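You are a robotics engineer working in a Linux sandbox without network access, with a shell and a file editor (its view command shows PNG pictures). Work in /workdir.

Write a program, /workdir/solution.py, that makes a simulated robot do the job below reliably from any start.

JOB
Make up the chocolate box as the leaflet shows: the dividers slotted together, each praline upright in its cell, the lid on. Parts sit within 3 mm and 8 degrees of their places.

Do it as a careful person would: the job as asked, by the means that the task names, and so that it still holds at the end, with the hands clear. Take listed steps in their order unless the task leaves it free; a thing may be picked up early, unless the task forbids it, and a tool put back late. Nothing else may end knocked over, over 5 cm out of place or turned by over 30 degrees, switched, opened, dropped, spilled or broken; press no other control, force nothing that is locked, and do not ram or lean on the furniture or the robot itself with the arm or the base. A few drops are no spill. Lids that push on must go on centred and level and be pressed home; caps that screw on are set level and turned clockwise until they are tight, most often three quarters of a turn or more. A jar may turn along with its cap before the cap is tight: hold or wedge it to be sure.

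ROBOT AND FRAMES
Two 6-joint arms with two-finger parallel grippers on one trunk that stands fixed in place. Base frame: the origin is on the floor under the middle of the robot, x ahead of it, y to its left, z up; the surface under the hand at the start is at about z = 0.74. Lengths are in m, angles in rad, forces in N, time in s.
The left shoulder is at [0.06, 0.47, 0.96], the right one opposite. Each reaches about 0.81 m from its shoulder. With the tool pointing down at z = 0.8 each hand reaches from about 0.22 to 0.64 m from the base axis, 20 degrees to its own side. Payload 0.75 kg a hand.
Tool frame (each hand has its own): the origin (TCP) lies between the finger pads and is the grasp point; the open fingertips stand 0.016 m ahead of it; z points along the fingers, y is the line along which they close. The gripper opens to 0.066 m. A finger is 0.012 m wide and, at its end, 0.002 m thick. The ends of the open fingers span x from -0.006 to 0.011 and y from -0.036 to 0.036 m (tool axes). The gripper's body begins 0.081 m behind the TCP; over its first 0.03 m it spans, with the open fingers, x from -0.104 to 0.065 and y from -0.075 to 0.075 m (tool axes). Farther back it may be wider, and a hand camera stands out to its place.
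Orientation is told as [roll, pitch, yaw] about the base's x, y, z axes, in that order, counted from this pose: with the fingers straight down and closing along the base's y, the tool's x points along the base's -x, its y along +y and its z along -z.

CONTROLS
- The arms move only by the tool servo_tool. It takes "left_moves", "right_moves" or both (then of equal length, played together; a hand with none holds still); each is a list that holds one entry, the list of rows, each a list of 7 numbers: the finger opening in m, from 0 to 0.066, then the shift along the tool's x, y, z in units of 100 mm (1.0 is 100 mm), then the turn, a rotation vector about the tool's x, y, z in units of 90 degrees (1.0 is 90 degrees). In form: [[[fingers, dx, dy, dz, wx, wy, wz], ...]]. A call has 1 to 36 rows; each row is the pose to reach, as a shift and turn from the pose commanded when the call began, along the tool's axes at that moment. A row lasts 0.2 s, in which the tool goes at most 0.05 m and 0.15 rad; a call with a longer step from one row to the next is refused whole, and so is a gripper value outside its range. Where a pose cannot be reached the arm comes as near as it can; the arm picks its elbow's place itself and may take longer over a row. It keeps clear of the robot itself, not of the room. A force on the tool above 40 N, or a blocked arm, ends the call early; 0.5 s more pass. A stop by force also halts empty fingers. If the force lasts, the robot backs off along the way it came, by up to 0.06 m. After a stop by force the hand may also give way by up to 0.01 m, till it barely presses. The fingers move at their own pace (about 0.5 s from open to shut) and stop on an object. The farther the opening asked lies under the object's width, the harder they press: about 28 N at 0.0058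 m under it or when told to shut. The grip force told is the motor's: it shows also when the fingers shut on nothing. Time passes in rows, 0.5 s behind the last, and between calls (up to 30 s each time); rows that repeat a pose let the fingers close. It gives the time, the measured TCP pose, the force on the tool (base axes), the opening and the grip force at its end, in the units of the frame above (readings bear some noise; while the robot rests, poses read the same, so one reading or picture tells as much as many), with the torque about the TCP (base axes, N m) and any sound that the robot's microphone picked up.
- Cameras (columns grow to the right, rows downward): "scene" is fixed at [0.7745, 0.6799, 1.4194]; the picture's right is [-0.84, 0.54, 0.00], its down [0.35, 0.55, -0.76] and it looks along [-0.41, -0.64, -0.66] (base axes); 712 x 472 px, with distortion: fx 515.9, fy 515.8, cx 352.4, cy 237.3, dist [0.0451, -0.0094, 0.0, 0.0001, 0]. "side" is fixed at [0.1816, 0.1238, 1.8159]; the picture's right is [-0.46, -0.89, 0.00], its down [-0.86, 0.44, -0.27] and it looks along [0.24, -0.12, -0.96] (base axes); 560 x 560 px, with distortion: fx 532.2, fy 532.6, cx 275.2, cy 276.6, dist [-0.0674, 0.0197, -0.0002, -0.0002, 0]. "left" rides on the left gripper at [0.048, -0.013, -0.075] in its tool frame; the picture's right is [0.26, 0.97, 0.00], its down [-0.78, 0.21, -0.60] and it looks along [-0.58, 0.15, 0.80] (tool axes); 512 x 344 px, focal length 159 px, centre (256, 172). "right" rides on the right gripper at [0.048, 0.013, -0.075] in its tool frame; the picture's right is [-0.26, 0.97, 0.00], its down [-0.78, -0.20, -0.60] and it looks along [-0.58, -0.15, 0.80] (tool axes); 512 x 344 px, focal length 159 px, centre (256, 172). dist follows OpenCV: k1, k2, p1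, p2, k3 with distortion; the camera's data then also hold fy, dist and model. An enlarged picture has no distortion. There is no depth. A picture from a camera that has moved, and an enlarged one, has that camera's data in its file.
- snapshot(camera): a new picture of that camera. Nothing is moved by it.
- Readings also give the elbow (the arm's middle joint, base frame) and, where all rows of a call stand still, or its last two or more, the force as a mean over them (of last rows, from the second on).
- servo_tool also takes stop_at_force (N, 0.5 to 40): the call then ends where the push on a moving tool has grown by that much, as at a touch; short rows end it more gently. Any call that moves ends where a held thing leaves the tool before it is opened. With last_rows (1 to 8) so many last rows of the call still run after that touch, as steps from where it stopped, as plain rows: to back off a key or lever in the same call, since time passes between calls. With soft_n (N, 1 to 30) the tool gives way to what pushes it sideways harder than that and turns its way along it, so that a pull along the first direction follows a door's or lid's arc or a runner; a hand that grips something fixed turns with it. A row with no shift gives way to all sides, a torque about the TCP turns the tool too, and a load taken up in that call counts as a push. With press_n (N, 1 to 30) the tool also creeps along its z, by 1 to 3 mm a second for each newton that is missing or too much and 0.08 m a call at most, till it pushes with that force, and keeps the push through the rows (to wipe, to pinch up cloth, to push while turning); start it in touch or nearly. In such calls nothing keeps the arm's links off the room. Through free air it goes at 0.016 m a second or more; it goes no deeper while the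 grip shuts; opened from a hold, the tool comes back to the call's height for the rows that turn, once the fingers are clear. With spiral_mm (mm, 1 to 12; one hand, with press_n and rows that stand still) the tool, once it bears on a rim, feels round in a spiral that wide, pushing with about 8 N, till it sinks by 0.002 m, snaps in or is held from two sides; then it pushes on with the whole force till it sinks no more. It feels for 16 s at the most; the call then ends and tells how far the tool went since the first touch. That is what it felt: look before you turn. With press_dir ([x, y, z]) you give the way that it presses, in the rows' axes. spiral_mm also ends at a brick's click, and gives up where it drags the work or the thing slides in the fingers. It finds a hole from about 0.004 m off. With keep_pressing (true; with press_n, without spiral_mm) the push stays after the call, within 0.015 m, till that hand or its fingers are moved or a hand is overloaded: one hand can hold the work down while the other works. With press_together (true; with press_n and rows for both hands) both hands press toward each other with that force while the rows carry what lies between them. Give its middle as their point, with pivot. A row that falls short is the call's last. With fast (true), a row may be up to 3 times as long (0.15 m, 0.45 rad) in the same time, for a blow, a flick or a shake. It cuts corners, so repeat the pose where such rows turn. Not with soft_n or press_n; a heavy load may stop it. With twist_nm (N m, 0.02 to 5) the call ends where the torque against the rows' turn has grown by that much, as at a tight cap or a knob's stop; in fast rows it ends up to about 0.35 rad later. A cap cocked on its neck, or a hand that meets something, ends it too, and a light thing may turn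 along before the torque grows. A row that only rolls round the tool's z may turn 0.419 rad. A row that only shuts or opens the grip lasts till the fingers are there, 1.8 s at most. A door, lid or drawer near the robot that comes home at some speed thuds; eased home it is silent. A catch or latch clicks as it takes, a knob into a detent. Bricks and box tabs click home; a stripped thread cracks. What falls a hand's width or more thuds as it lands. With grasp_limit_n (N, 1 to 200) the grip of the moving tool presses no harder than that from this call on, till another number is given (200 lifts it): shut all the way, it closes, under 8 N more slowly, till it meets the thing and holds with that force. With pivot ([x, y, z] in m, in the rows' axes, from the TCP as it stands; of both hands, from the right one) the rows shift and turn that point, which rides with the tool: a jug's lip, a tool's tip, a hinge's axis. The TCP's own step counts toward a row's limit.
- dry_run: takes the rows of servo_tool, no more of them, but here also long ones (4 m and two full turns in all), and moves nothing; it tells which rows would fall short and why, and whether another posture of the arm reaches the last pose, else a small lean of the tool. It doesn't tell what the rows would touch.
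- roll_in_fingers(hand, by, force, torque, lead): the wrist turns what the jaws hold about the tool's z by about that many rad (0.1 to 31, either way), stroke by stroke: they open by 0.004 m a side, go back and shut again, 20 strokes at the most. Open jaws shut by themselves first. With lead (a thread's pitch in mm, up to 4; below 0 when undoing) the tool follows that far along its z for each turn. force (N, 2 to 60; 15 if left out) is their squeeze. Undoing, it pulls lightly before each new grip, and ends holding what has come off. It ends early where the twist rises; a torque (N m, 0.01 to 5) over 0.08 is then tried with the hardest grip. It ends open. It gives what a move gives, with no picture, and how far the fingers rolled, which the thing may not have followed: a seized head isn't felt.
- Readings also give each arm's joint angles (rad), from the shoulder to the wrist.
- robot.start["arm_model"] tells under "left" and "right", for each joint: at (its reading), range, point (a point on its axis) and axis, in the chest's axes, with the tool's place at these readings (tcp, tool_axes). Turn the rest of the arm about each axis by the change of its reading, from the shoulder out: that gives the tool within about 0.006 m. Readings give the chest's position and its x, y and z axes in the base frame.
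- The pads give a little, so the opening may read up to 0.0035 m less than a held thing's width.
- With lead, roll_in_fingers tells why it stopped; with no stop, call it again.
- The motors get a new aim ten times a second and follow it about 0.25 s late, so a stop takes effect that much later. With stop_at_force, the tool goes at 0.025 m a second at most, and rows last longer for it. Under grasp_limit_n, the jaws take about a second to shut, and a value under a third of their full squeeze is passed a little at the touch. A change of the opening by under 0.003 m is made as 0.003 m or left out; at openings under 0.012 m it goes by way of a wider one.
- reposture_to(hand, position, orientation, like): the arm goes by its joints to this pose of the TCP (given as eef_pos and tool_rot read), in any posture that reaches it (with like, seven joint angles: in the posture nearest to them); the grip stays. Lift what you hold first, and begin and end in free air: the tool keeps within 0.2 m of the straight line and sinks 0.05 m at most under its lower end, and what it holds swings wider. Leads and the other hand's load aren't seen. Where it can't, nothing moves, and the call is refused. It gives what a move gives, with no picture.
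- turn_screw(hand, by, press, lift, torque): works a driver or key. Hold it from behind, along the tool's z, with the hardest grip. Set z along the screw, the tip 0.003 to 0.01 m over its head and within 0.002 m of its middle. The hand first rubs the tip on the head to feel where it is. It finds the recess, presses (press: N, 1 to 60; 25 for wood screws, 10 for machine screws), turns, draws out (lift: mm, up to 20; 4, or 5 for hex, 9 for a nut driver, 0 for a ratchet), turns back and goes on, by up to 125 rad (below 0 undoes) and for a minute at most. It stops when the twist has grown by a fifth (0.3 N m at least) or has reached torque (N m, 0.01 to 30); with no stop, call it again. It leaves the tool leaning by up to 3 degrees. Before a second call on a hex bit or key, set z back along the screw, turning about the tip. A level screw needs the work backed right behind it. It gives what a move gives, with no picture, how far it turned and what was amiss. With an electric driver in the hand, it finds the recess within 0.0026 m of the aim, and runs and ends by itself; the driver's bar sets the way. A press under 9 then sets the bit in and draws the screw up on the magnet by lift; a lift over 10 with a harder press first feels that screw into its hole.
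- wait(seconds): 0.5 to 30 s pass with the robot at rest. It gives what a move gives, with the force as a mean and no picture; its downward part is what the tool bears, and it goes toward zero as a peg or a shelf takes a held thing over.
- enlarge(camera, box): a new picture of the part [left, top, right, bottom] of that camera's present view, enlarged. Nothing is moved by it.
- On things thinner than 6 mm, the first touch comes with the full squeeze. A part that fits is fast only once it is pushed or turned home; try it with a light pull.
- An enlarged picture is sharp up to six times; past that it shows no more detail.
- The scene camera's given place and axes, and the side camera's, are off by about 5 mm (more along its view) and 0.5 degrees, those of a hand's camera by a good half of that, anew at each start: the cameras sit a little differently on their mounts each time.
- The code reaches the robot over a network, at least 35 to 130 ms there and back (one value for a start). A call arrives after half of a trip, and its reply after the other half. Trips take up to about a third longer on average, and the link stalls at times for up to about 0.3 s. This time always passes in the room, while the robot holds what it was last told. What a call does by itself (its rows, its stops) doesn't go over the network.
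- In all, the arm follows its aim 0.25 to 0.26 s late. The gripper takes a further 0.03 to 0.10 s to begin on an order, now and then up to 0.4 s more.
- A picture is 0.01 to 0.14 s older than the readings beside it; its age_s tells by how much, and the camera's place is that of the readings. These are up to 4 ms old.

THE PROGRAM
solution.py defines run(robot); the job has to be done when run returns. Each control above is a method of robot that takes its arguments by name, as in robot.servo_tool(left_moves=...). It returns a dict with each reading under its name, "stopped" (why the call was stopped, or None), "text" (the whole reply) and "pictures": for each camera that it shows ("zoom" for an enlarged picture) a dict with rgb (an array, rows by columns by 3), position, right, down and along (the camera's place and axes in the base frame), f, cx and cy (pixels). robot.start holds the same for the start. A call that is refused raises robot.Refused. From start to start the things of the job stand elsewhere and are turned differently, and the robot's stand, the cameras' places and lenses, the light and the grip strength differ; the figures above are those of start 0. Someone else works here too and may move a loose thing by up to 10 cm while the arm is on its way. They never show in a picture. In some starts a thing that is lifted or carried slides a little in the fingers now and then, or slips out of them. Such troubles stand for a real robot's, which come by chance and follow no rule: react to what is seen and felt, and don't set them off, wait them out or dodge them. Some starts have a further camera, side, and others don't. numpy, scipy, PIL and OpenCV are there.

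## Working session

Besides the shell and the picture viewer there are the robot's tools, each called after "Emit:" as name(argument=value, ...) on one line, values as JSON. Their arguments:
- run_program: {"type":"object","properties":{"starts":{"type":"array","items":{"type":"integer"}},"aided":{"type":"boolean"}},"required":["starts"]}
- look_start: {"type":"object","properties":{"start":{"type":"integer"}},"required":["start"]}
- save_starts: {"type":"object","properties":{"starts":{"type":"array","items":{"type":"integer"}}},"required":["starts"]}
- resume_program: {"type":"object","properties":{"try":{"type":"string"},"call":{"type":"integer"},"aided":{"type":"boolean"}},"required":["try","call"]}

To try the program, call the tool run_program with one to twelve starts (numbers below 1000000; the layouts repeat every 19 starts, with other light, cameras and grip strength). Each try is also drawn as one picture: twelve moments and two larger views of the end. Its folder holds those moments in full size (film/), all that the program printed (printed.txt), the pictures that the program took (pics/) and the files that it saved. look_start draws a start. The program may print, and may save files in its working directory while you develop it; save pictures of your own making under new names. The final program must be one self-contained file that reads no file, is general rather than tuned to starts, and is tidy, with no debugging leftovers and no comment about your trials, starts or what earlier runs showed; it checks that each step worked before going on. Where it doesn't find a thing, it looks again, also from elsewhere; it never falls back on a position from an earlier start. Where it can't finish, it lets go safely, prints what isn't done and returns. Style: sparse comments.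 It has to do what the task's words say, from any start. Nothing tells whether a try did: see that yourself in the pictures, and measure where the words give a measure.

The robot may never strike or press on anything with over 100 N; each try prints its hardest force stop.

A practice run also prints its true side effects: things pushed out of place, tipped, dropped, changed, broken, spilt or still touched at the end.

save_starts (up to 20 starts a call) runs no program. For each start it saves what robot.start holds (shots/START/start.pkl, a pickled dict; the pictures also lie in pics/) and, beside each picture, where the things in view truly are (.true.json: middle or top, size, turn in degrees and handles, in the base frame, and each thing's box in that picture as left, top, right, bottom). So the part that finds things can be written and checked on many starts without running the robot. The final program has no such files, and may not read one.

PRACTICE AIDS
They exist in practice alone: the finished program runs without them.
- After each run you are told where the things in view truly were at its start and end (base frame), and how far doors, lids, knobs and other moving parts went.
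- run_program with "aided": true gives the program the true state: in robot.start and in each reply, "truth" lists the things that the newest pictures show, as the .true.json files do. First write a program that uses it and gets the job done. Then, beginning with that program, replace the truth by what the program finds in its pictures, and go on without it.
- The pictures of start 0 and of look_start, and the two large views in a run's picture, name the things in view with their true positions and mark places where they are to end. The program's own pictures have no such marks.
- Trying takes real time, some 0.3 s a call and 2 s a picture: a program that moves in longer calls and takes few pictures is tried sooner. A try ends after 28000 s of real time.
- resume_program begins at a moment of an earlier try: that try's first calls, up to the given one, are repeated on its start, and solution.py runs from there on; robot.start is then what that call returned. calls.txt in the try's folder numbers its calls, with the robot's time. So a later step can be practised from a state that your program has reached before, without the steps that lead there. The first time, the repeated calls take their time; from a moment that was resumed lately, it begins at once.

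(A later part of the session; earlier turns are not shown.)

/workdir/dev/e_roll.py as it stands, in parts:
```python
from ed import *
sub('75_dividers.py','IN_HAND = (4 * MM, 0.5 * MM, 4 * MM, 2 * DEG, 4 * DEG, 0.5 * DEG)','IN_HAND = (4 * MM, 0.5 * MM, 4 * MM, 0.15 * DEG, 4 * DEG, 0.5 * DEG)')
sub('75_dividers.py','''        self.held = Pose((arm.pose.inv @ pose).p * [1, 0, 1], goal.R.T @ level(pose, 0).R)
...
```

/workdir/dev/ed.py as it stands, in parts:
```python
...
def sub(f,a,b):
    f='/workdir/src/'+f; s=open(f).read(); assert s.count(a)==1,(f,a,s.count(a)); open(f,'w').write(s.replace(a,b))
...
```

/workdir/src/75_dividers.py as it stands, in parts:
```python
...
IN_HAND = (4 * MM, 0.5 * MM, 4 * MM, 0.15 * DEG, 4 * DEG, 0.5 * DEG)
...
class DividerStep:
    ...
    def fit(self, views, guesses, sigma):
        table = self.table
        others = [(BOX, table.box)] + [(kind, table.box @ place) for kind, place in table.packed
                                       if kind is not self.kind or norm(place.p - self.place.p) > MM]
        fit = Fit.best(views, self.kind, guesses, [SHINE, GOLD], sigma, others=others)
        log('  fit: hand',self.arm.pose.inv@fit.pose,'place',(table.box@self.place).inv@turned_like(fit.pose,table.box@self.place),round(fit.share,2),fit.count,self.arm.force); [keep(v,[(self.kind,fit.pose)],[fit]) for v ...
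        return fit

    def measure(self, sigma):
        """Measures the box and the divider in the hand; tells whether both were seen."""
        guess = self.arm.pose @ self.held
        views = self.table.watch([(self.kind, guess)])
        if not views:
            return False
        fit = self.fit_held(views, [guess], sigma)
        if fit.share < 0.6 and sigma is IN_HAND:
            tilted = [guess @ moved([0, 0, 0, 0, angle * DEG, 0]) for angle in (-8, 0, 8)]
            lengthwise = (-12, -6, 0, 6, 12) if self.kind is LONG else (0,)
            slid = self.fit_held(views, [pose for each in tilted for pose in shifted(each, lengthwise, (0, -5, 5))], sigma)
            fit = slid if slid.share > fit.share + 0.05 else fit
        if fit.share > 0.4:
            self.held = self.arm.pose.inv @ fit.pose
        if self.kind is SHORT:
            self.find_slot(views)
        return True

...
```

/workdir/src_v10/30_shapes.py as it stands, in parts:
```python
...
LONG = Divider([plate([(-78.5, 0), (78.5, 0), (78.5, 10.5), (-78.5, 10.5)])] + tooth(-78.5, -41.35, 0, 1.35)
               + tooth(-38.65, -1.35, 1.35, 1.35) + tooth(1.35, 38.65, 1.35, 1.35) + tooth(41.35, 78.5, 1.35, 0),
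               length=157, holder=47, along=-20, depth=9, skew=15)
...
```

```bash
cd /workdir/dev; cat > e_long.py <<'E'
from ed import *
sub('75_dividers.py',"if fit.share < 0.6 and sigma is IN_HAND:","if sigma is IN_HAND and fit.share < (0.75 if self.kind is LONG else 0.6):")
E
python3 e_long.py; cd ..; python3 build.py dev; cat src/80_pralines.py
```

```text
2286 lines
# ---------------------------------------------------------------- pralines

# As the leaflet shows it: the box's x runs to the right, and the far row comes first.
FILLING = [(colour, Pose([0.04 * k - 0.06, y, FLOOR + CUP_HEIGHT]))
           for y, row in ((0.02, (RED, GOLD, BLUE, WHITE)), (-0.02, (BLUE, WHITE, GOLD, RED)))
           for k, colour in enumerate(row)]
GENTLE = 4
PACKING_DEPTH, TURNING_DEPTH = -1 * MM, 4 * MM
YAWS = np.arange(0, 360, 7.5) * DEG
UPRIGHT = 14 * DEG
IN_FINGERS = (1.5 * MM, 1.5 * MM, 1.5 * MM, 0.06, 0.06, 1e-3)
IN_CELL = (4 * MM, 4 * MM, 0.3 * MM, 0.01, 0.01, 1e-3)


def around(centre, R, depth):
    """Tool pose whose fingertips reach depth past the centre."""
    return Pose(centre - R @ (PAD - [0, 0, depth]), R)


def cell_clearance(place, points):
    """How far the lowest of these points (box axes) stays above what surrounds a cell."""
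    inside = (np.abs(points[:, :2] - place.p[:2]) < np.array([16.5, 18]) * MM).all(1)
    over_wall = (np.abs(points[:, :2]) > np.array([78, 38]) * MM).any(1)
    return (points[:, 2] - np.where(over_wall, RIM, np.where(inside, FLOOR, FLOOR + DIVIDER_HEIGHT))).min()


class PralineWork:
    """Finds the pralines, stands fallen ones up and sets them in their cells."""

    def __init__(self, table):
        self.table, self.arm = table, table.right
        self.loose, self.held, self.errand, self.lost_at, self.delivered = [], None, None, None, False
        self.grips = 0

    def choose_hand(self, point):
        """The right hand, unless the point is a stretch for it and nearer to the left one."""
        to_left, to_right = (norm((point - arm.chain.shoulder)[:2]) for arm in self.table.arms)
        self.arm, other = self.table.arms if to_right > max(to_left, 0.68) else self.table.arms[::-1]
        self.table.park(other)
        return self.arm

    # ------------------------------------------------------------ looking

    def examine(self, point):
        table, arm = self.table, self.choose_hand(point)
        table.chart()
        poses = [table.viewpoint(arm, point, 0.17, side, slant)
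                 for side, slant in ((0, 0), (0.8, 0.4), (-0.8, 0.4), (0.4, 0.4), (-0.4, 0.4), (0, 0.5))]
        poses = [pose for pose in poses if pose and table.clearance(pose, WIDE) > 0.02]

        def worth(pair):
            a, b = ((pose @ arm.mount).p - point for pose in pair)
            return min(norm(a / norm(a) - b / norm(b)), 0.6) - 1.5 * (norm(a) + norm(b))

        arm.opening = WIDE
        poses = max(combinations(poses, 2), key=worth, default=poses)
        views = [table.zoom(arm, [point], 0.03) for pose in poses if table.visit(arm, pose)]
        if not views:
            log('no view of',point*1e3)  #DBG
            return None
        sweet = Praline(views, point)
        log('examine',[v.n for v in views],(point*1e3).round(),sweet.colour,sweet.pose.p*1e3,round(sweet.pose.tilt/DEG),round(sweet.quality,2),round(sweet.fit.share,2)); [keep(v,[(PRALINE[sweet.colour],sweet.pose)],[sweet.fit]) for v in views]  #DBG
        return sweet if sweet.real and abs(sweet.pose.p[2] - TABLE - 0.014) < 0.012 else None

    def note(self, sweet):
        if sweet and all(norm(sweet.pose.p - other.pose.p) > 0.015 for other in self.loose):
            self.loose.append(sweet)
        self.table.sweets = [each.pose.p for each in self.loose]

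    def forget(self, sweet):
        self.loose = [each for each in self.loose if each is not sweet]
        self.note(None)

    def collect(self, points, tried):
        """Examines these places until all pralines are known; tells whether they are."""
        missing = 8 - sum(shape in PRALINE.values() for shape, _ in self.table.packed)
        for point in points:
            known = [(sweet.pose.p, 0.018) for sweet in self.loose] + [(other, 0.01) for other in tried]
            if len(self.loose) < missing and all(norm((point - other)[:2]) > near for other, near in known):
                tried.append(point)
                self.note(self.examine(point))
        return len(self.loose) >= missing

    def search(self, near=None):
        table, tried = self.table, []
        near = np.r_[table.right.chain.shoulder[:2] + [0.38, 0.25] if near is None else near[:2], TABLE]
        arm = self.choose_hand(near)
        arm.opening, self.lost_at = WIDE, None
        for views in table.searches(arm, near):
            table.box = table.box_in(views) or table.box
            if self.collect(table.sweets_in(views), tried):
                return True
            self.choose_hand(near)
        return False

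    def take_stock(self):
        if not self.collect(list(self.table.sweets), []):
            self.search()

    # ------------------------------------------------------------ taking

    def holds(self):
        return self.arm.opening == 0 and 0.018 < self.arm.gap < 0.031

    def close_on(self, pose, tool):
        arm = self.arm
        arm.opening = 0.038
        arm.line(tool + UP * 0.02, tool + UP * 0.012, step=0.008)
        arm.line(tool, step=0.006)
        arm.trim(tool, PAD, (1.2, 1.2, 0.9), 12)
        self.held = Pose(arm.pose.inv @ pose.p * [1, 0, 1], arm.pose.R.T @ pose.R)
        arm.grip(0, grasp_limit_n=GENTLE)
        self.grips += 1
        log('  gripped',round(arm.gap*1e3,1),self.held.p*1e3,arm.reply[arm.side+'_grip_force'])  #DBG
        if not self.holds():
            arm.grip(0.038)
            arm.line(arm.pose + UP * 0.03)

    def take(self, sweet, R, depth, errand):
        """Lifts a praline off the table; errand is what is to be done with it."""
        table, arm, centre = self.table, self.arm, sweet.pose.p
        self.forget(sweet)
        arm.opening, self.lost_at, self.errand = 0.05, centre, errand
        table.travel(arm, around(centre, R, depth) + UP * 0.035)
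        view = table.zoom(arm, [centre], 0.028)
        seen = Praline([view], centre, [sweet.colour], [sweet.pose.R[:, 2]], 2 * MM)
        log('take',sweet.colour,view.n,(seen.pose.p-centre)*1e3,round(seen.pose.tilt/DEG),round(seen.quality,2),round(seen.fit.share,2)); keep(view,[(PRALINE[sweet.colour],seen.pose)],[seen.fit])  #DBG
        if seen.real:
            ray = seen.pose.p - view.pose.p
            centre = seen.pose.p + ray * 0.75 * (centre - seen.pose.p)[2] / ray[2]
            self.close_on(Pose(centre, sweet.pose.R), around(centre, R, depth))
        if self.holds():
            arm.line(arm.pose + UP * 0.012, arm.pose + UP * 0.045, step=0.012)

    def can_work(self, tool):
        return self.table.clearance(tool, 0.04) > 1.5 * MM and self.reaches(tool, 0.59)

    def reaches(self, tool, most):
        return self.arm.can(tool, most) and self.arm.can(tool + UP * 0.045, most)

    def awkwardness(self, tool):
        twist = wrap(heading(tool.R[:, 1]) - np.pi / 2 - self.arm.bearing(tool.p))
        return (max(self.arm.stretch(tool) - 0.55, 0) / 0.025) ** 2 + 0.3 * twist ** 2

    # ------------------------------------------------------------ standing up

    def stand_up(self, sweet):
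        """Takes a praline to a free spot, as near to upright as one turn of the wrist allows."""
        axis, options = sweet.pose.R[:, 2], []
        self.choose_hand(sweet.pose.p)
        for yaw in YAWS:
            for lean in np.r_[-40:30:10, 30:56:5] * DEG:
                R = pointing_down(yaw, lean)
                cost = 6 * (R[:, 1] @ axis) ** 2 + self.awkwardness(around(sweet.pose.p, R, TURNING_DEPTH)) + lean ** 2
                for end in np.arange(-40, 46, 5) * DEG:
                    left = np.arccos(np.clip((pointing_down(yaw, end) @ R.T @ axis)[2], -1, 1))
                    options.append((cost + 8 * left + end ** 2, yaw, lean, end))
        self.table.chart(sweet.pose.p)
        can_take = cache(lambda yaw, lean: self.can_work(around(sweet.pose.p, pointing_down(yaw, lean), TURNING_DEPTH)))
        spot = cache(self.free_spot)
        for _, yaw, lean, end in sorted(options):
            if can_take(yaw, lean) and spot(end):
                log('stand_up',round(sweet.pose.tilt/DEG),(np.array([yaw,lean,end])/DEG).round(),spot(end)[0]*1e3)  #DBG
                errand = partial(self.set_down, sweet.colour, *spot(end))
                return self.take(sweet, pointing_down(yaw, lean), TURNING_DEPTH, errand)
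        return self.stand_up(self.in_the_way(sweet))

    def in_the_way(self, sweet):
        """The praline that lies where the leaning hand has to be."""
        to_sweet = sweet.pose.p - self.arm.chain.shoulder
        hand = sweet.pose.p - about_z(heading(to_sweet)) @ [0.08, 0, 0]
        nearer = [each for each in self.loose
                  if norm(each.pose.p - self.arm.chain.shoulder) < norm(to_sweet) and norm(each.pose.p - hand) < 0.1]
        if not nearer:
            raise Trouble("a praline is out of reach")
        return min(nearer, key=lambda each: norm(each.pose.p - hand))

    def free_spot(self, lean):
        """A point on open ground, and tool axes with this lean that reach it."""
        for point in self.table.open_ground(self.arm):
            tools = [around(point + UP * 0.014, pointing_down(yaw, lean), TURNING_DEPTH) for yaw in YAWS[::2]]
            for tool in sorted(tools, key=self.awkwardness)[:12]:
                if self.can_work(tool):
                    return point, tool.R
        return None

    def set_down(self, colour, point, R):
        arm = self.arm
        lower = -corners(PRALINE[colour], Pose(R=R @ self.held.R))[:, 2].min()
        tool = Pose(point + UP * (lower + 2 * MM) - R @ self.held.p, R)
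        arm.carry(tool + UP * 0.05)
        arm.line(tool, step=0.008)
        arm.trim(tool, PAD, (9, 9, 1.5), 4)
        arm.grip(0.04)
        arm.line(arm.pose + UP * 0.04)
        sweet = self.examine(point + UP * CUP_HEIGHT)
        if sweet and sweet.pose.tilt < 30 * DEG:
            sweet.pose = Pose(sweet.pose.p)
        self.note(sweet)
        self.lost_at, self.grips = None if sweet else point, 0

    # ------------------------------------------------------------ packing

    def lowering(self, place, tool, gap=0.025):
        """The tool raised till its slightly opened fingers clear the cell, and by how much; leaning, it wanders more."""
        spare = 0.5 * MM + 4 * MM * norm(tool.R[:2, 2])
        rise = max(0, spare - cell_clearance(place, (self.table.box.inv @ tool) @ finger_points(max(gap, 0.025) + 0.0035)))
        return tool + UP * rise, rise

    def plan(self, sweet, place):
        """Cost and tool axes for taking and for setting down, with the same lean."""
        table, options = self.table, []
        table.chart(sweet.pose.p)
        for lean in np.arange(0, 41, 5) * DEG:
            ends = [self.lowering(place, around(table.box @ place.p, pointing_down(yaw, lean), PACKING_DEPTH))
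                    for yaw in table.box.yaw + YAWS[::2]]
            ends = [(self.awkwardness(tool) + fall / (4 * MM), tool) for tool, fall in ends]
            ends.sort(key=lambda each: each[0])
            starts = [around(sweet.pose.p, pointing_down(yaw, lean), PACKING_DEPTH) for yaw in YAWS[::2]]
            starts.sort(key=self.awkwardness)
            end = next((each for each in ends[:8] if self.reaches(each[1], 0.595)), None)
            start = next((tool for tool in starts[:14] if self.can_work(tool)), None)
            if start and end:
                options.append((end[0] + 0.5 * self.awkwardness(start) + 5 * lean ** 2, start.R, end[1].R))
        return min(options, key=lambda option: option[0], default=None)

    def pack(self, colour, place):
        self.delivered, self.grips = False, 0
        for _ in range(40):
            try:
                if self.holds():
                    self.errand()
                elif self.delivered:
                    if self.settle(colour, place):
                        return self.table.packed.append((PRALINE[colour], place))
                elif self.lost_at is not None:
                    self.delivered = not self.search(self.lost_at) and self.locate(colour, place) is not None
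                else:
                    self.fetch(colour, place)
            except Stopped:
                self.lost_at = self.arm.pose.p
        raise Trouble("a praline could not be set in its cell")

    def fetch(self, colour, place):
        fitting = [sweet for sweet in self.loose if sweet.colour == colour and sweet.pose.tilt < UPRIGHT]
        tipped = [sweet for sweet in self.loose if sweet.pose.tilt >= UPRIGHT]
        if not fitting and tipped:
            return self.stand_up(min(tipped, key=lambda each: (each.colour != colour, each.pose.tilt)))
        if not fitting:
            self.loose = []
            if not self.search() and all(sweet.colour != colour for sweet in self.loose):
                raise Trouble("a praline is not found")
            return None
        sweet = min(fitting, key=lambda each: norm(each.pose.p - self.table.right.chain.shoulder))
        sweet.pose = Pose(sweet.pose.p)
        self.choose_hand(sweet.pose.p)
        plan = self.plan(sweet, place)
        if plan is None or plan[0] > 12 and norm(sweet.pose.p - self.arm.chain.shoulder) > 0.65:
            return self.stand_up(sweet)
        log('PACK',colour,place.p*1e3,round(plan[0],1),[(np.array([heading(R[:,1])-np.pi/2-self.table.box.yaw,np.arccos(-R[2,2])])/DEG).round() for R in plan[1:]])  #DBG
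        return self.take(sweet, plan[1], PACKING_DEPTH + min(self.grips, 3) * MM, partial(self.put, colour, place, plan[2]))

    def see_box(self, arm, things=()):
        table = self.table
        fit = table.track_box(table.zoom(arm, corners(BOX, table.box)), things)
        if fit.share > 0.5:
            table.box = fit.pose
        return fit.share > 0.5

    def put(self, colour, place, R):
        table, arm = self.table, self.arm
        arm.carry(Pose(table.box @ place.p + UP * 0.045 - R @ self.held.p, R))
        guess = along_axis(arm.pose @ self.held.p, arm.pose.R @ self.held.R[:, 2])
        if not self.see_box(arm, [(PRALINE[colour], guess)]):
            table.chart()
            point = next(table.open_ground(arm))
            self.errand = partial(self.set_down, colour, point, pointing_down(arm.bearing(point), np.arccos(-R[2, 2])))
            self.errand()
            return table.bring_box(arm)
        view = table.zoom(arm, [guess.p], 0.016)
        fit = Fit.best([view], PRALINE[colour], [guess, guess + UP * -0.004], [CUP, colour], IN_FINGERS, (5, 2.5, 1.5, 1))
        log('  in hand',view.n,round(arm.gap*1e3,1),self.held.p*1e3,arm.pose.inv@fit.pose.p*1e3,round(fit.pose.tilt/DEG),round(fit.share,2)); keep(view,[(PRALINE[colour],fit.pose)],[fit])  #DBG
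        if fit.share > 0.4:
            self.held.p = arm.pose.inv @ fit.pose.p * [1, 0.5, 1]
        return self.release(place, R)

    def release(self, place, R):
        table, arm = self.table, self.arm
        at = self.held.p - [0.4 * MM, 0, 0]
        tool, fall = self.lowering(place, Pose(table.box @ place.p + UP * 1.5 * MM - R @ at, R), arm.gap)
        self.delivered = True
        for attempt in range(3):
            if attempt:
                arm.line(arm.pose + UP * 0.03, step=0.008)
                arm.anchor()
            goal = tool + UP * (0.5 + attempt) * MM
            arm.line(goal + UP * 0.012, step=0.008)
            arm.trim(goal + UP * 0.012, at, (1, 1, 2), 6)
            arm.line(goal, step=0.004)
            if arm.trim(goal, at, (0.6, 0.6, 1), 12):
                break
        log('  release',round(fall*1e3+1.5,1),(table.box.inv@(arm.pose@at)-place.p)*1e3,arm.force)  #DBG
        arm.relax(arm.gap + 0.0032)
        log('  opened',round(arm.gap*1e3,1),(table.box.inv@(arm.pose@at)-place.p)*1e3)  #DBG
        arm.line(arm.pose + UP * 0.02, step=0.007)
        arm.opening = WIDE
        arm.line(arm.pose + UP * 0.03)

    def in_cell(self, views, colour, place):
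        box = self.table.box
        others = [(BOX, box)] + [(shape, box @ at) for shape, at in self.table.packed if norm(at.p - place.p) > MM]
        return Fit(views, PRALINE[colour], box @ place, [CUP, colour], IN_CELL, (6, 3, 1.5, 1), others=others)

    def locate(self, colour, place):
        """Where the praline stands in its cell, or None."""
        table, arm = self.table, self.arm
        for side in (None, 0, 0.7, -0.7):
            if side is not None:
                arm.opening = WIDE
                table.visit(arm, table.viewpoint(arm, table.box @ place.p, 0.16, side))
            if not self.see_box(arm):
                table.find_box(arm)
                continue
            view = table.zoom(arm, [table.box @ place.p], 0.02)
            fit = self.in_cell([view], colour, place)
            log('  LANDED',colour,view.n,(table.box.inv@fit.pose.p-place.p)*1e3,round(fit.share,2),fit.count,true_miss(table,colour,place)); keep(view,[(PRALINE[colour],fit.pose)],[fit])  #DBG
            if fit.share > 0.3:
                return fit.pose
        return None

    def settle(self, colour, place):
        """Tells whether the praline stands in its cell."""
        pose = self.locate(colour, place)
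        self.delivered, self.lost_at = False, None if pose else self.table.box.p
        return pose is not None

    # ------------------------------------------------------------ centring, with the left hand

    def off_centre(self, tolerance):
        """Colours, places and misses of the pralines that stand off the middle of their cells."""
        table = self.table
        views = table.overlook(lambda: [table.viewpoint(table.left, table.box.p + UP * RIM, 0.21, side, ahead=0.25)
                                        for side in (0, 0.4, -0.4)])
        fits = [(colour, place, self.in_cell(views, colour, place)) for colour, place in FILLING]
        misses = [(colour, place, (table.box.inv @ fit.pose.p - place.p) * [1, 1, 0])
                  for colour, place, fit in fits if fit.share > 0.25]
        for c,p,f in fits: log(' CELL',c,views[0].n,views[1].n,p.p[:2]*1e3,(table.box.inv@f.pose.p-p.p)*1e3,round(f.share,2),f.count,true_miss(table,c,p)); [keep(v,[(PRALINE[c],f.pose)],[f]) for v in views]  #DBG
        return [each for each in misses if norm(each[2]) > tolerance]

    def nudge(self, colour, place, miss):
        """Takes the dome loosely between the fingertips, as low as the cell allows, and closes them over the middle."""
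        table, arm = self.table, self.table.left
        radii, heights = np.array(DOMES[colour]).T * MM
        yaw = round(heading(miss) / (45 * DEG)) * 45 * DEG
        for height in np.arange(4 * MM, heights[-1] - 2 * MM, 0.3 * MM):
            gap = 2 * np.interp(height, heights, radii) + 2.6 * MM
            ways = [around(place.p + UP * height, pointing_down(yaw + side * 90 * DEG), 0) for side in (-1, 1)]
            points = np.vstack([(tool + shift) @ finger_points(gap) for tool in ways for shift in (0, 0.7 * miss)])
            if cell_clearance(place, points) > -MM:
                break
        homeward = arm.chain.shoulder - table.box.p
        tool = max(ways, key=lambda way: (arm.can(table.box @ way, 0.6), (table.box @ way).R[:, 0] @ homeward))
        arm.opening = gap
        table.travel(arm, table.box @ (tool + 0.7 * miss) + UP * 0.03)
        if not self.see_box(arm):
            return
        for shift, tries in ((0.7 * miss + UP * 0.012, 12), (0.7 * miss, 3), (0, 8)):
            arm.line(table.box @ (tool + shift), step=0.004)
            arm.trim(table.box @ (tool + shift), PAD, (0.6, 0.6, 0.8), tries)
            log('  nudge at',(table.box.inv@(arm.pose@PAD)-place.p)*1e3,(arm.pose@PAD-table.box@(tool+shift)@PAD)*1e3,round(arm.gap*1e3,1),arm.force)  #DBG
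        arm.relax(gap - 5 * MM, grasp_limit_n=GENTLE)
        grabbed=arm.gap,arm.reply['left_grip_force']  #DBG
        arm.relax(max(gap, arm.gap + 0.0032))
        log('  NUDGE',colour,place.p[:2]*1e3,miss*1e3,round(yaw/DEG),round(height*1e3,1),round(gap*1e3,1),round(grabbed[0]*1e3,1),grabbed[1],(table.box.inv@(arm.pose@PAD)-place.p)*1e3,round(arm.gap*1e3,1),arm.reply['left_grip_force'])  #DBG
        arm.line(arm.pose + UP * 0.015, arm.pose + UP * 0.04, step=0.007)
```

Emit:
run_program(starts=[181,182,183,184,185,186,187,188,189,190,192,193])

```text
start 181: the program ran to its end; ended at 966 s after 763 calls; force stops 0; side effects: none; picture: runs/043_start181/film.png
truly, at the start (base frame, m): chocolate box middle [0.496, 0.033, 0.755], turned 158.0 degrees; long divider middle [0.563, 0.32, 0.756], turned -90.0 degrees; short divider middle [0.493, 0.4, 0.756], turned -90.0 degrees; short divider middle [0.493, 0.28, 0.756], turned -90.0 degrees; short divider middle [0.428, 0.27, 0.756], turned -90.0 degrees; red praline middle [0.357, -0.128, 0.756], turned -83.0 degrees; gold praline middle [0.495, -0.342, 0.756], turned 117.0 degrees; blue praline middle [0.259, -0.13, 0.75], turned 100.0 degrees; white praline middle [0.295, -0.336, 0.756], turned 144.0 degrees; blue praline middle [0.454, -0.072, 0.75], turned 12.0 degrees; white praline middle [0.441, -0.372, 0.756], turned 130.0 degrees; gold praline middle [0.407, -0.294, 0.756], turned 79.0 degrees; red praline middle [0.574, -0.185, 0.756], turned -117.0 degrees; chocolate box lid middle [0.359, 0.414, 0.765], turned 73.0 degrees; chocolate box parts board middle [0.44, -0.243, 0.743], turned -89.0 degrees; chocolate box parts board middle [0.448, 0.34, 0.746], turned -90.0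 degrees
truly, at the end (base frame, m): chocolate box middle [0.328, 0.015, 0.755], turned 91.0 degrees; long divider middle [0.328, 0.015, 0.753], turned -88.0 degrees; short divider middle [0.327, 0.016, 0.753], turned -178.0 degrees; short divider middle [0.326, 0.055, 0.753], turned -179.0 degrees; short divider middle [0.328, -0.025, 0.753], turned -179.0 degrees; red praline middle [0.347, 0.077, 0.753], turned -68.0 degrees; gold praline middle [0.309, -0.006, 0.753], turned 148.0 degrees; blue praline middle [0.347, -0.005, 0.754], turned 79.0 degrees; white praline middle [0.348, -0.044, 0.753], turned 160.0 degrees; blue praline middle [0.307, 0.075, 0.754], turned -119.0 degrees; white praline middle [0.308, 0.034, 0.753], turned 146.0 degrees; gold praline middle [0.347, 0.036, 0.753], turned 95.0 degrees; red praline middle [0.309, -0.046, 0.753], turned -100.0 degrees; chocolate box lid middle [0.328, 0.015, 0.776], turned -89.0 degrees; chocolate box parts board middle [0.449, 0.34, 0.746], turned -90.0 degrees; chocolate box parts board middle [0.44, -0.243, 0.743], turned -89.0 degrees
The chocolate box is made up.

start 182: the program ran to its end; ended at 777 s after 612 calls; force stops 0; side effects: none; picture: runs/043_start182/film.png
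truly, at the start (base frame, m): chocolate box middle [0.428, 0.14, 0.755], turned -126.0 degrees; long divider middle [0.516, 0.431, 0.756], turned -79.0 degrees; short divider middle [0.432, 0.496, 0.756], turned -79.0 degrees; short divider middle [0.455, 0.378, 0.756], turned -79.0 degrees; short divider middle [0.393, 0.356, 0.756], turned -79.0 degrees; red praline middle [0.558, 0.012, 0.754], turned -88.0 degrees; gold praline middle [0.312, -0.265, 0.756], turned -143.0 degrees; blue praline middle [0.399, -0.248, 0.757], turned 4.0 degrees; white praline middle [0.31, -0.035, 0.756], turned 141.0 degrees; blue praline middle [0.363, -0.205, 0.757], turned -176.0 degrees; white praline middle [0.473, -0.224, 0.756], turned -6.0 degrees; gold praline middle [0.472, -0.013, 0.756], turned 63.0 degrees; red praline middle [0.274, -0.144, 0.756], turned 13.0 degrees; chocolate box lid middle [0.302, 0.51, 0.765], turned 91.0 degrees; chocolate box parts board middle [0.407, -0.14, 0.743], turned -88.0 degrees; chocolate box parts board middle [0.4, 0.429, 0.746], turned -79.0 degrees
truly, at the end (base frame, m): chocolate box middle [0.313, 0.08, 0.755], turned 150.0 degrees; long divider middle [0.313, 0.08, 0.753], turned -30.0 degrees; short divider middle [0.313, 0.08, 0.753], turned 61.0 degrees; short divider middle [0.347, 0.06, 0.754], turned 61.0 degrees; short divider middle [0.279, 0.1, 0.753], turned 60.0 degrees; red praline middle [0.356, 0.032, 0.753], turned -79.0 degrees; gold praline middle [0.306, 0.107, 0.753], turned -127.0 degrees; blue praline middle [0.252, 0.092, 0.754], turned 79.0 degrees; white praline middle [0.287, 0.074, 0.753], turned 170.0 degrees; blue praline middle [0.34, 0.086, 0.754], turned -162.0 degrees; white praline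 middle [0.375, 0.066, 0.753], turned 9.0 degrees; gold praline middle [0.321, 0.052, 0.753], turned 77.0 degrees; red praline middle [0.271, 0.127, 0.753], turned 13.0 degrees; chocolate box lid middle [0.312, 0.079, 0.776], turned -30.0 degrees; chocolate box parts board middle [0.405, 0.43, 0.746], turned -79.0 degrees; chocolate box parts board middle [0.407, -0.14, 0.743], turned -88.0 degrees
The chocolate box is made up.

start 183: the program ran to its end; ended at 982 s after 753 calls; force stops 0; side effects: none; picture: runs/043_start183/film.png
truly, at the start (base frame, m): chocolate box middle [0.456, 0.142, 0.755], turned 141.0 degrees; long divider middle [0.567, 0.371, 0.756], turned -90.0 degrees; short divider middle [0.497, 0.452, 0.756], turned -90.0 degrees; short divider middle [0.497, 0.332, 0.756], turned -90.0 degrees; short divider middle [0.431, 0.322, 0.756], turned -90.0 degrees; red praline middle [0.39, -0.164, 0.756], turned 112.0 degrees; gold praline middle [0.607, -0.147, 0.752], turned 84.0 degrees; blue praline middle [0.508, -0.042, 0.757], turned 135.0 degrees; white praline middle [0.409, -0.325, 0.752], turned -66.0 degrees; blue praline middle [0.394, -0.087, 0.757], turned -176.0 degrees; white praline middle [0.548, -0.233, 0.756], turned 88.0 degrees; gold praline middle [0.481, -0.282, 0.756], turned 4.0 degrees; red praline middle [0.531, -0.087, 0.756], turned 53.0 degrees; chocolate box lid middle [0.354, 0.393, 0.765], turned -90.0 degrees; chocolate box parts board middle [0.436, -0.155, 0.743], turned -92.0 degrees; chocolate box parts board middle [0.452, 0.392, 0.746], turned -90.0 degrees
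truly, at the end (base frame, m): chocolate box middle [0.361, 0.077, 0.755], turned 151.0 degrees; long divider middle [0.36, 0.078, 0.753], turned -29.0 degrees; short divider middle [0.361, 0.077, 0.753], turned 61.0 degrees; short divider middle [0.395, 0.058, 0.754], turned 61.0 degrees; short divider middle [0.326, 0.097, 0.753], turned 60.0 degrees; red praline middle [0.318, 0.123, 0.753], turned 144.0 degrees; gold praline middle [0.679, -0.142, 0.75], turned 173.0 degrees; blue praline middle [0.299, 0.088, 0.754], turned -180.0 degrees; white praline middle [0.409, -0.325, 0.752], turned -66.0 degrees; blue praline middle [0.388, 0.084, 0.754], turned -161.0 degrees; white praline middle [0.422, 0.065, 0.753], turned 104.0 degrees; gold praline middle [0.353, 0.105, 0.753], turned 35.0 degrees; red praline middle [0.531, -0.087, 0.756], turned 53.0 degrees; chocolate box lid middle [0.349, 0.394, 0.765], turned -91.0 degrees; chocolate box parts board middle [0.445, 0.392, 0.746], turned -91.0 degrees; chocolate box parts board middle [0.436, -0.155, 0.743], turned -92.0 degrees
Stopped: a praline is not found. Not done: the pralines, checking the filling, the lid.

start 184: the program ran to its end; ended at 771 s after 656 calls; force stops 0; side effects: none; picture: runs/043_start184/film.png
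truly, at the start (base frame, m): chocolate box middle [0.482, 0.147, 0.755], turned 25.0 degrees; long divider middle [0.575, 0.392, 0.756], turned -90.0 degrees; short divider middle [0.505, 0.472, 0.756], turned -90.0 degrees; short divider middle [0.505, 0.352, 0.756], turned -90.0 degrees; short divider middle [0.439, 0.342, 0.756], turned -90.0 degrees; red praline middle [0.604, -0.107, 0.754], turned -56.0 degrees; gold praline middle [0.555, -0.226, 0.756], turned 55.0 degrees; blue praline middle [0.299, -0.034, 0.757], turned 84.0 degrees; white praline middle [0.443, -0.068, 0.756], turned -75.0 degrees; blue praline middle [0.429, -0.226, 0.757], turned 112.0 degrees; white praline middle [0.506, -0.07, 0.756], turned 106.0 degrees; gold praline middle [0.338, -0.261, 0.756], turned -3.0 degrees; red praline middle [0.453, -0.284, 0.756], turned -46.0 degrees; chocolate box lid middle [0.383, 0.506, 0.765], turned 72.0 degrees; chocolate box parts board middle [0.446, -0.156, 0.743], turned -91.0 degrees; chocolate box parts board middle [0.46, 0.412, 0.746], turned -90.0 degrees
truly, at the end (base frame, m): chocolate box middle [0.366, 0.064, 0.755], turned -30.0 degrees; long divider middle [0.366, 0.064, 0.753], turned -30.0 degrees; short divider middle [0.366, 0.064, 0.753], turned -120.0 degrees; short divider middle [0.401, 0.044, 0.753], turned 60.0 degrees; short divider middle [0.331, 0.084, 0.754], turned 62.0 degrees; red praline middle [0.408, 0.016, 0.753], turned -45.0 degrees; gold praline middle [0.374, 0.038, 0.753], turned 85.0 degrees; blue praline middle [0.304, 0.076, 0.754], turned 101.0 degrees; white praline middle [0.427, 0.051, 0.753], turned -75.0 degrees; blue praline middle [0.392, 0.072, 0.754], turned 141.0 degrees; white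 praline middle [0.338, 0.057, 0.753], turned 122.0 degrees; gold praline middle [0.359, 0.092, 0.753], turned 43.0 degrees; red praline middle [0.323, 0.112, 0.753], turned 14.0 degrees; chocolate box lid middle [0.365, 0.065, 0.776], turned -30.0 degrees; chocolate box parts board middle [0.457, 0.412, 0.746], turned -90.0 degrees; chocolate box parts board middle [0.446, -0.156, 0.743], turned -91.0 degrees
The chocolate box is made up.

start 185: the program ran to its end; ended at 947 s after 779 calls; force stops 0; side effects: none; picture: runs/043_start185/film.png
truly, at the start (base frame, m): chocolate box middle [0.506, 0.0, 0.755], turned 168.0 degrees; long divider middle [0.562, 0.222, 0.756], turned -90.0 degrees; short divider middle [0.491, 0.301, 0.756], turned -90.0 degrees; short divider middle [0.492, 0.181, 0.756], turned -90.0 degrees; short divider middle [0.427, 0.171, 0.756], turned -90.0 degrees; red praline middle [0.3, -0.305, 0.754], turned 68.0 degrees; gold praline middle [0.547, -0.299, 0.756], turned 96.0 degrees; blue praline middle [0.496, -0.467, 0.757], turned -166.0 degrees; white praline middle [0.579, -0.218, 0.756], turned 145.0 degrees; blue praline middle [0.448, -0.289, 0.757], turned -24.0 degrees; white praline middle [0.461, -0.397, 0.756], turned 42.0 degrees; gold praline middle [0.301, -0.25, 0.753], turned -170.0 degrees; red praline middle [0.337, -0.192, 0.756], turned 91.0 degrees; chocolate box lid middle [0.411, 0.367, 0.765], turned 84.0 degrees; chocolate box parts board middle [0.459, -0.332, 0.743], turned -91.0 degrees; chocolate box parts board middle [0.446, 0.241, 0.746], turned -90.0 degrees
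truly, at the end (base frame, m): chocolate box middle [0.319, 0.013, 0.755], turned 89.0 degrees; long divider middle [0.318, 0.013, 0.753], turned -91.0 degrees; short divider middle [0.319, 0.053, 0.753], turned 179.0 degrees; short divider middle [0.319, 0.013, 0.753], turned -180.0 degrees; short divider middle [0.318, -0.027, 0.753], turned 179.0 degrees; red praline middle [0.298, -0.046, 0.753], turned 103.0 degrees; gold praline middle [0.339, 0.032, 0.753], turned 125.0 degrees; blue praline middle [0.338, -0.008, 0.754], turned -122.0 degrees; white praline middle [0.3, 0.033, 0.753], turned -91.0 degrees; blue praline middle [0.3, 0.073, 0.754], turned 58.0 degrees; white praline middle [0.338, -0.048, 0.753], turned 70.0 degrees; gold praline middle [0.299, -0.007, 0.753], turned -128.0 degrees; red praline middle [0.34, 0.072, 0.753], turned 105.0 degrees; chocolate box lid middle [0.318, 0.013, 0.776], turned -91.0 degrees; chocolate box parts board middle [0.459, -0.332, 0.743], turned -91.0 degrees; chocolate box parts board middle [0.452, 0.241, 0.746], turned -90.0 degrees
The chocolate box is made up.

start 186: the program ran to its end; ended at 880 s after 723 calls; force stops 0; side effects: none; picture: runs/043_start186/film.png
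truly, at the start (base frame, m): chocolate box middle [0.475, 0.146, 0.755], turned -54.0 degrees; long divider middle [0.563, 0.42, 0.756], turned -90.0 degrees; short divider middle [0.493, 0.5, 0.756], turned -90.0 degrees; short divider middle [0.493, 0.38, 0.756], turned -90.0 degrees; short divider middle [0.428, 0.37, 0.756], turned -90.0 degrees; red praline middle [0.454, -0.141, 0.756], turned -175.0 degrees; gold praline middle [0.516, -0.061, 0.756], turned -81.0 degrees; blue praline middle [0.473, -0.265, 0.757], turned 0.0 degrees; white praline middle [0.429, -0.269, 0.756], turned -166.0 degrees; blue praline middle [0.345, -0.084, 0.757], turned -169.0 degrees; white praline middle [0.567, -0.067, 0.756], turned -76.0 degrees; gold praline middle [0.314, 0.015, 0.752], turned 179.0 degrees; red praline middle [0.411, 0.004, 0.754], turned -44.0 degrees; chocolate box lid middle [0.35, 0.44, 0.765], turned -90.0 degrees; chocolate box parts board middle [0.429, -0.145, 0.743], turned -91.0 degrees; chocolate box parts board middle [0.448, 0.44, 0.746], turned -90.0 degrees
truly, at the end (base frame, m): chocolate box middle [0.355, 0.097, 0.755], turned -23.0 degrees; long divider middle [0.355, 0.097, 0.753], turned -23.0 degrees; short divider middle [0.356, 0.097, 0.753], turned -113.0 degrees; short divider middle [0.393, 0.081, 0.753], turned 67.0 degrees; short divider middle [0.318, 0.112, 0.753], turned 65.0 degrees; red praline middle [0.307, 0.137, 0.753], turned -137.0 degrees; gold praline middle [0.345, 0.123, 0.753], turned -58.0 degrees; blue praline middle [0.381, 0.107, 0.754], turned 51.0 degrees; white praline middle [0.418, 0.092, 0.753], turned 171.0 degrees; blue praline middle [0.292, 0.1, 0.754], turned -144.0 degrees; white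 praline middle [0.33, 0.087, 0.753], turned -56.0 degrees; gold praline middle [0.367, 0.071, 0.753], turned 159.0 degrees; red praline middle [0.403, 0.055, 0.753], turned -98.0 degrees; chocolate box lid middle [0.356, 0.096, 0.776], turned -23.0 degrees; chocolate box parts board middle [0.449, 0.44, 0.746], turned -90.0 degrees; chocolate box parts board middle [0.429, -0.145, 0.743], turned -91.0 degrees
The chocolate box is made up.

start 187: the program ran to its end; ended at 858 s after 690 calls; force stops 0; side effects: none; picture: runs/043_start187/film.png
truly, at the start (base frame, m): chocolate box middle [0.522, 0.086, 0.755], turned 147.0 degrees; long divider middle [0.551, 0.313, 0.756], turned -99.0 degrees; short divider middle [0.494, 0.403, 0.756], turned -99.0 degrees; short divider middle [0.475, 0.285, 0.756], turned -99.0 degrees; short divider middle [0.409, 0.285, 0.756], turned -99.0 degrees; red praline middle [0.496, -0.109, 0.756], turned -31.0 degrees; gold praline middle [0.403, -0.293, 0.756], turned 30.0 degrees; blue praline middle [0.426, -0.34, 0.757], turned -130.0 degrees; white praline middle [0.308, -0.102, 0.756], turned -29.0 degrees; blue praline middle [0.448, -0.207, 0.757], turned 30.0 degrees; white praline middle [0.52, -0.225, 0.756], turned -176.0 degrees; gold praline middle [0.528, -0.271, 0.756], turned 79.0 degrees; red praline middle [0.574, -0.297, 0.756], turned 78.0 degrees; chocolate box lid middle [0.382, 0.475, 0.765], turned -135.0 degrees; chocolate box parts board middle [0.455, -0.225, 0.743], turned -87.0 degrees; chocolate box parts board middle [0.44, 0.351, 0.746], turned -99.0 degrees
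truly, at the end (base frame, m): chocolate box middle [0.319, 0.028, 0.755], turned 91.0 degrees; long divider middle [0.319, 0.028, 0.753], turned -90.0 degrees; short divider middle [0.319, 0.028, 0.753], turned 0.0 degrees; short divider middle [0.319, -0.012, 0.753], turned 180.0 degrees; short divider middle [0.319, 0.068, 0.753], turned -179.0 degrees; red praline middle [0.3, -0.033, 0.753], turned -30.0 degrees; gold praline middle [0.339, 0.049, 0.753], turned 46.0 degrees; blue praline middle [0.339, 0.007, 0.754], turned -99.0 degrees; white praline middle [0.339, -0.033, 0.753], turned -43.0 degrees; blue praline middle [0.299, 0.087, 0.754], turned 106.0 degrees; white praline middle [0.299, 0.049, 0.753], turned -169.0 degrees; gold praline middle [0.3, 0.007, 0.753], turned 91.0 degrees; red praline middle [0.338, 0.089, 0.753], turned 125.0 degrees; chocolate box lid middle [0.319, 0.029, 0.776], turned -89.0 degrees; chocolate box parts board middle [0.443, 0.351, 0.746], turned -99.0 degrees; chocolate box parts board middle [0.455, -0.225, 0.743], turned -87.0 degrees
The chocolate box is made up.

start 188: the program ran to its end; ended at 751 s after 624 calls; force stops 0; side effects: none; picture: runs/043_start188/film.png
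truly, at the start (base frame, m): chocolate box middle [0.468, 0.045, 0.755], turned -76.0 degrees; long divider middle [0.515, 0.275, 0.756], turned -90.0 degrees; short divider middle [0.444, 0.354, 0.756], turned -90.0 degrees; short divider middle [0.445, 0.234, 0.756], turned -90.0 degrees; short divider middle [0.38, 0.223, 0.756], turned -90.0 degrees; red praline middle [0.391, -0.405, 0.756], turned -91.0 degrees; gold praline middle [0.355, -0.149, 0.756], turned 134.0 degrees; blue praline middle [0.391, -0.323, 0.757], turned 24.0 degrees; white praline middle [0.269, -0.178, 0.756], turned -49.0 degrees; blue praline middle [0.501, -0.304, 0.757], turned -111.0 degrees; white praline middle [0.466, -0.378, 0.756], turned -84.0 degrees; gold praline middle [0.523, -0.177, 0.756], turned -111.0 degrees; red praline middle [0.454, -0.213, 0.756], turned -31.0 degrees; chocolate box lid middle [0.373, 0.399, 0.765], turned 83.0 degrees; chocolate box parts board middle [0.396, -0.278, 0.743], turned -93.0 degrees; chocolate box parts board middle [0.4, 0.294, 0.746], turned -90.0 degrees
truly, at the end (base frame, m): chocolate box middle [0.296, 0.022, 0.755], turned -66.0 degrees; long divider middle [0.296, 0.022, 0.753], turned -66.0 degrees; short divider middle [0.28, 0.058, 0.753], turned 23.0 degrees; short divider middle [0.296, 0.022, 0.754], turned 24.0 degrees; short divider middle [0.312, -0.015, 0.753], turned 24.0 degrees; red praline middle [0.29, 0.086, 0.753], turned -22.0 degrees; gold praline middle [0.305, 0.049, 0.753], turned 157.0 degrees; blue praline middle [0.323, 0.012, 0.754], turned 63.0 degrees; white praline middle [0.338, -0.024, 0.753], turned -39.0 degrees; blue praline middle [0.254, 0.069, 0.754], turned -13.0 degrees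; white praline middle [0.269, 0.032, 0.753], turned -32.0 degrees; gold praline middle [0.285, -0.005, 0.753], turned -116.0 degrees; red praline middle [0.303, -0.04, 0.753], turned 8.0 degrees; chocolate box lid middle [0.297, 0.022, 0.776], turned -66.0 degrees; chocolate box parts board middle [0.4, 0.294, 0.746], turned -89.0 degrees; chocolate box parts board middle [0.396, -0.278, 0.743], turned -93.0 degrees
The chocolate box is made up.

start 189: the program ran to its end; ended at 1202 s after 938 calls; force stops 0; side effects: none; picture: runs/043_start189/film.png
truly, at the start (base frame, m): chocolate box middle [0.489, 0.162, 0.755], turned 78.0 degrees; long divider middle [0.556, 0.43, 0.756], turned -89.0 degrees; short divider middle [0.485, 0.509, 0.756], turned -89.0 degrees; short divider middle [0.487, 0.389, 0.756], turned -89.0 degrees; short divider middle [0.422, 0.378, 0.756], turned -89.0 degrees; red praline middle [0.383, -0.045, 0.756], turned 37.0 degrees; gold praline middle [0.434, -0.232, 0.756], turned 74.0 degrees; blue praline middle [0.53, -0.025, 0.757], turned 117.0 degrees; white praline middle [0.469, -0.029, 0.756], turned -58.0 degrees; blue praline middle [0.322, 0.029, 0.75], turned -91.0 degrees; white praline middle [0.333, -0.275, 0.756], turned 135.0 degrees; gold praline middle [0.557, -0.154, 0.756], turned -17.0 degrees; red praline middle [0.443, 0.01, 0.75], turned 117.0 degrees; chocolate box lid middle [0.34, 0.374, 0.765], turned -101.0 degrees; chocolate box parts board middle [0.423, -0.144, 0.743], turned -91.0 degrees; chocolate box parts board middle [0.441, 0.448, 0.746], turned -89.0 degrees
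truly, at the end (base frame, m): chocolate box middle [0.365, 0.087, 0.755], turned 148.0 degrees; long divider middle [0.365, 0.087, 0.753], turned -32.0 degrees; short divider middle [0.398, 0.066, 0.753], turned -122.0 degrees; short divider middle [0.365, 0.087, 0.753], turned 58.0 degrees; short divider middle [0.331, 0.108, 0.753], turned 58.0 degrees; red praline middle [0.324, 0.135, 0.753], turned 52.0 degrees; gold praline middle [0.359, 0.114, 0.753], turned 112.0 degrees; blue praline middle [0.393, 0.094, 0.754], turned 133.0 degrees; white praline middle [0.338, 0.081, 0.753], turned -46.0 degrees; blue praline middle [0.304, 0.101, 0.754], turned 48.0 degrees; white praline middle [0.426, 0.072, 0.753], turned 118.0 degrees; gold praline middle [0.372, 0.059, 0.753], turned 12.0 degrees; red praline middle [0.405, 0.039, 0.753], turned 103.0 degrees; chocolate box lid middle [0.365, 0.087, 0.776], turned -32.0 degrees; chocolate box parts board middle [0.442, 0.448, 0.746], turned -89.0 degrees; chocolate box parts board middle [0.423, -0.144, 0.743], turned -91.0 degrees
The chocolate box is made up.

start 190: the program ran to its end; ended at 778 s after 624 calls; force stops 0; side effects: none; picture: runs/043_start190/film.png
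truly, at the start (base frame, m): chocolate box middle [0.457, 0.015, 0.755], turned -112.0 degrees; long divider middle [0.558, 0.287, 0.756], turned -102.0 degrees; short divider middle [0.507, 0.38, 0.756], turned -102.0 degrees; short divider middle [0.482, 0.263, 0.756], turned -102.0 degrees; short divider middle [0.416, 0.267, 0.756], turned -102.0 degrees; red praline middle [0.374, -0.179, 0.756], turned -118.0 degrees; gold praline middle [0.29, -0.151, 0.753], turned -178.0 degrees; blue praline middle [0.31, -0.217, 0.757], turned -153.0 degrees; white praline middle [0.507, -0.338, 0.756], turned 77.0 degrees; blue praline middle [0.583, -0.221, 0.757], turned -34.0 degrees; white praline middle [0.521, -0.279, 0.756], turned 93.0 degrees; gold praline middle [0.326, -0.328, 0.756], turned 179.0 degrees; red praline middle [0.418, -0.289, 0.756], turned 136.0 degrees; chocolate box lid middle [0.354, 0.351, 0.765], turned -102.0 degrees; chocolate box parts board middle [0.456, -0.265, 0.743], turned -77.0 degrees; chocolate box parts board middle [0.45, 0.331, 0.746], turned -102.0 degrees
truly, at the end (base frame, m): chocolate box middle [0.316, 0.029, 0.755], turned -90.0 degrees; long divider middle [0.316, 0.028, 0.753], turned -89.0 degrees; short divider middle [0.316, 0.028, 0.753], turned 0.0 degrees; short divider middle [0.316, -0.012, 0.753], turned -180.0 degrees; short divider middle [0.316, 0.068, 0.753], turned -179.0 degrees; red praline middle [0.297, -0.032, 0.753], turned -118.0 degrees; gold praline middle [0.297, 0.008, 0.753], turned 136.0 degrees; blue praline middle [0.335, 0.008, 0.754], turned -151.0 degrees; white praline middle [0.336, -0.033, 0.753], turned 108.0 degrees; blue praline middle [0.297, 0.089, 0.754], turned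 39.0 degrees; white praline middle [0.295, 0.048, 0.753], turned 108.0 degrees; gold praline middle [0.336, 0.049, 0.753], turned -167.0 degrees; red praline middle [0.336, 0.09, 0.753], turned 166.0 degrees; chocolate box lid middle [0.316, 0.029, 0.776], turned -90.0 degrees; chocolate box parts board middle [0.445, 0.332, 0.746], turned -102.0 degrees; chocolate box parts board middle [0.456, -0.265, 0.743], turned -77.0 degrees
The chocolate box is made up.

start 192: the program ran to its end; ended at 845 s after 684 calls; force stops 0; side effects: none; picture: runs/043_start192/film.png
truly, at the start (base frame, m): chocolate box middle [0.465, 0.044, 0.755], turned -91.0 degrees; long divider middle [0.55, 0.292, 0.756], turned -90.0 degrees; short divider middle [0.48, 0.373, 0.756], turned -90.0 degrees; short divider middle [0.479, 0.253, 0.756], turned -90.0 degrees; short divider middle [0.414, 0.243, 0.756], turned -90.0 degrees; red praline middle [0.318, -0.335, 0.756], turned 123.0 degrees; gold praline middle [0.449, -0.388, 0.753], turned -113.0 degrees; blue praline middle [0.52, -0.281, 0.757], turned -40.0 degrees; white praline middle [0.332, -0.274, 0.756], turned 103.0 degrees; blue praline middle [0.396, -0.355, 0.757], turned -33.0 degrees; white praline middle [0.313, -0.232, 0.756], turned -174.0 degrees; gold praline middle [0.435, -0.196, 0.756], turned -34.0 degrees; red praline middle [0.586, -0.277, 0.756], turned 94.0 degrees; chocolate box lid middle [0.312, 0.249, 0.764], turned 93.0 degrees; chocolate box parts board middle [0.448, -0.24, 0.743], turned -90.0 degrees; chocolate box parts board middle [0.435, 0.313, 0.746], turned -90.0 degrees
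truly, at the end (base frame, m): chocolate box middle [0.317, 0.028, 0.755], turned -90.0 degrees; long divider middle [0.317, 0.029, 0.753], turned -90.0 degrees; short divider middle [0.317, 0.029, 0.753], turned 179.0 degrees; short divider middle [0.317, 0.069, 0.753], turned -179.0 degrees; short divider middle [0.317, -0.011, 0.753], turned -180.0 degrees; red praline middle [0.337, 0.088, 0.753], turned -177.0 degrees; gold praline middle [0.297, 0.008, 0.753], turned -54.0 degrees; blue praline middle [0.297, 0.088, 0.754], turned 35.0 degrees; white praline middle [0.337, -0.031, 0.753], turned 119.0 degrees; blue praline middle [0.337, 0.009, 0.754], turned -1.0 degrees; white praline middle [0.298, 0.048, 0.753], turned 170.0 degrees; gold praline middle [0.337, 0.048, 0.753], turned -19.0 degrees; red praline middle [0.297, -0.032, 0.753], turned 151.0 degrees; chocolate box lid middle [0.317, 0.029, 0.776], turned -90.0 degrees; chocolate box parts board middle [0.435, 0.313, 0.746], turned -90.0 degrees; chocolate box parts board middle [0.448, -0.24, 0.743], turned -90.0 degrees
The chocolate box is made up.

start 193: the program ran to its end; ended at 848 s after 659 calls; force stops 0; side effects: none; picture: runs/043_start193/film.png
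truly, at the start (base frame, m): chocolate box middle [0.515, 0.121, 0.755], turned 157.0 degrees; long divider middle [0.574, 0.383, 0.756], turned -86.0 degrees; short divider middle [0.499, 0.457, 0.756], turned -86.0 degrees; short divider middle [0.507, 0.338, 0.756], turned -86.0 degrees; short divider middle [0.443, 0.323, 0.756], turned -86.0 degrees; red praline middle [0.27, -0.236, 0.751], turned 93.0 degrees; gold praline middle [0.491, -0.261, 0.756], turned 99.0 degrees; blue praline middle [0.329, -0.06, 0.757], turned -134.0 degrees; white praline middle [0.466, -0.023, 0.75], turned -46.0 degrees; blue praline middle [0.56, -0.239, 0.757], turned 115.0 degrees; white praline middle [0.394, -0.108, 0.756], turned 106.0 degrees; gold praline middle [0.41, -0.236, 0.756], turned -143.0 degrees; red praline middle [0.367, -0.323, 0.756], turned 57.0 degrees; chocolate box lid middle [0.36, 0.387, 0.765], turned -86.0 degrees; chocolate box parts board middle [0.451, -0.199, 0.743], turned -95.0 degrees; chocolate box parts board middle [0.458, 0.394, 0.746], turned -86.0 degrees
truly, at the end (base frame, m): chocolate box middle [0.364, 0.059, 0.755], turned 150.0 degrees; long divider middle [0.364, 0.059, 0.753], turned -29.0 degrees; short divider middle [0.364, 0.058, 0.753], turned 60.0 degrees; short divider middle [0.399, 0.039, 0.753], turned 61.0 degrees; short divider middle [0.329, 0.078, 0.753], turned 60.0 degrees; red praline middle [0.407, 0.011, 0.753], turned 163.0 degrees; gold praline middle [0.372, 0.032, 0.753], turned 130.0 degrees; blue praline middle [0.391, 0.065, 0.754], turned -133.0 degrees; white praline middle [0.336, 0.052, 0.753], turned -44.0 degrees; blue praline middle [0.302, 0.071, 0.754], turned 176.0 degrees; white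 praline middle [0.427, 0.046, 0.753], turned 108.0 degrees; gold praline middle [0.357, 0.086, 0.753], turned -111.0 degrees; red praline middle [0.322, 0.106, 0.753], turned 89.0 degrees; chocolate box lid middle [0.364, 0.059, 0.776], turned -30.0 degrees; chocolate box parts board middle [0.459, 0.394, 0.746], turned -86.0 degrees; chocolate box parts board middle [0.451, -0.199, 0.743], turned -95.0 degrees
The chocolate box is made up.
```

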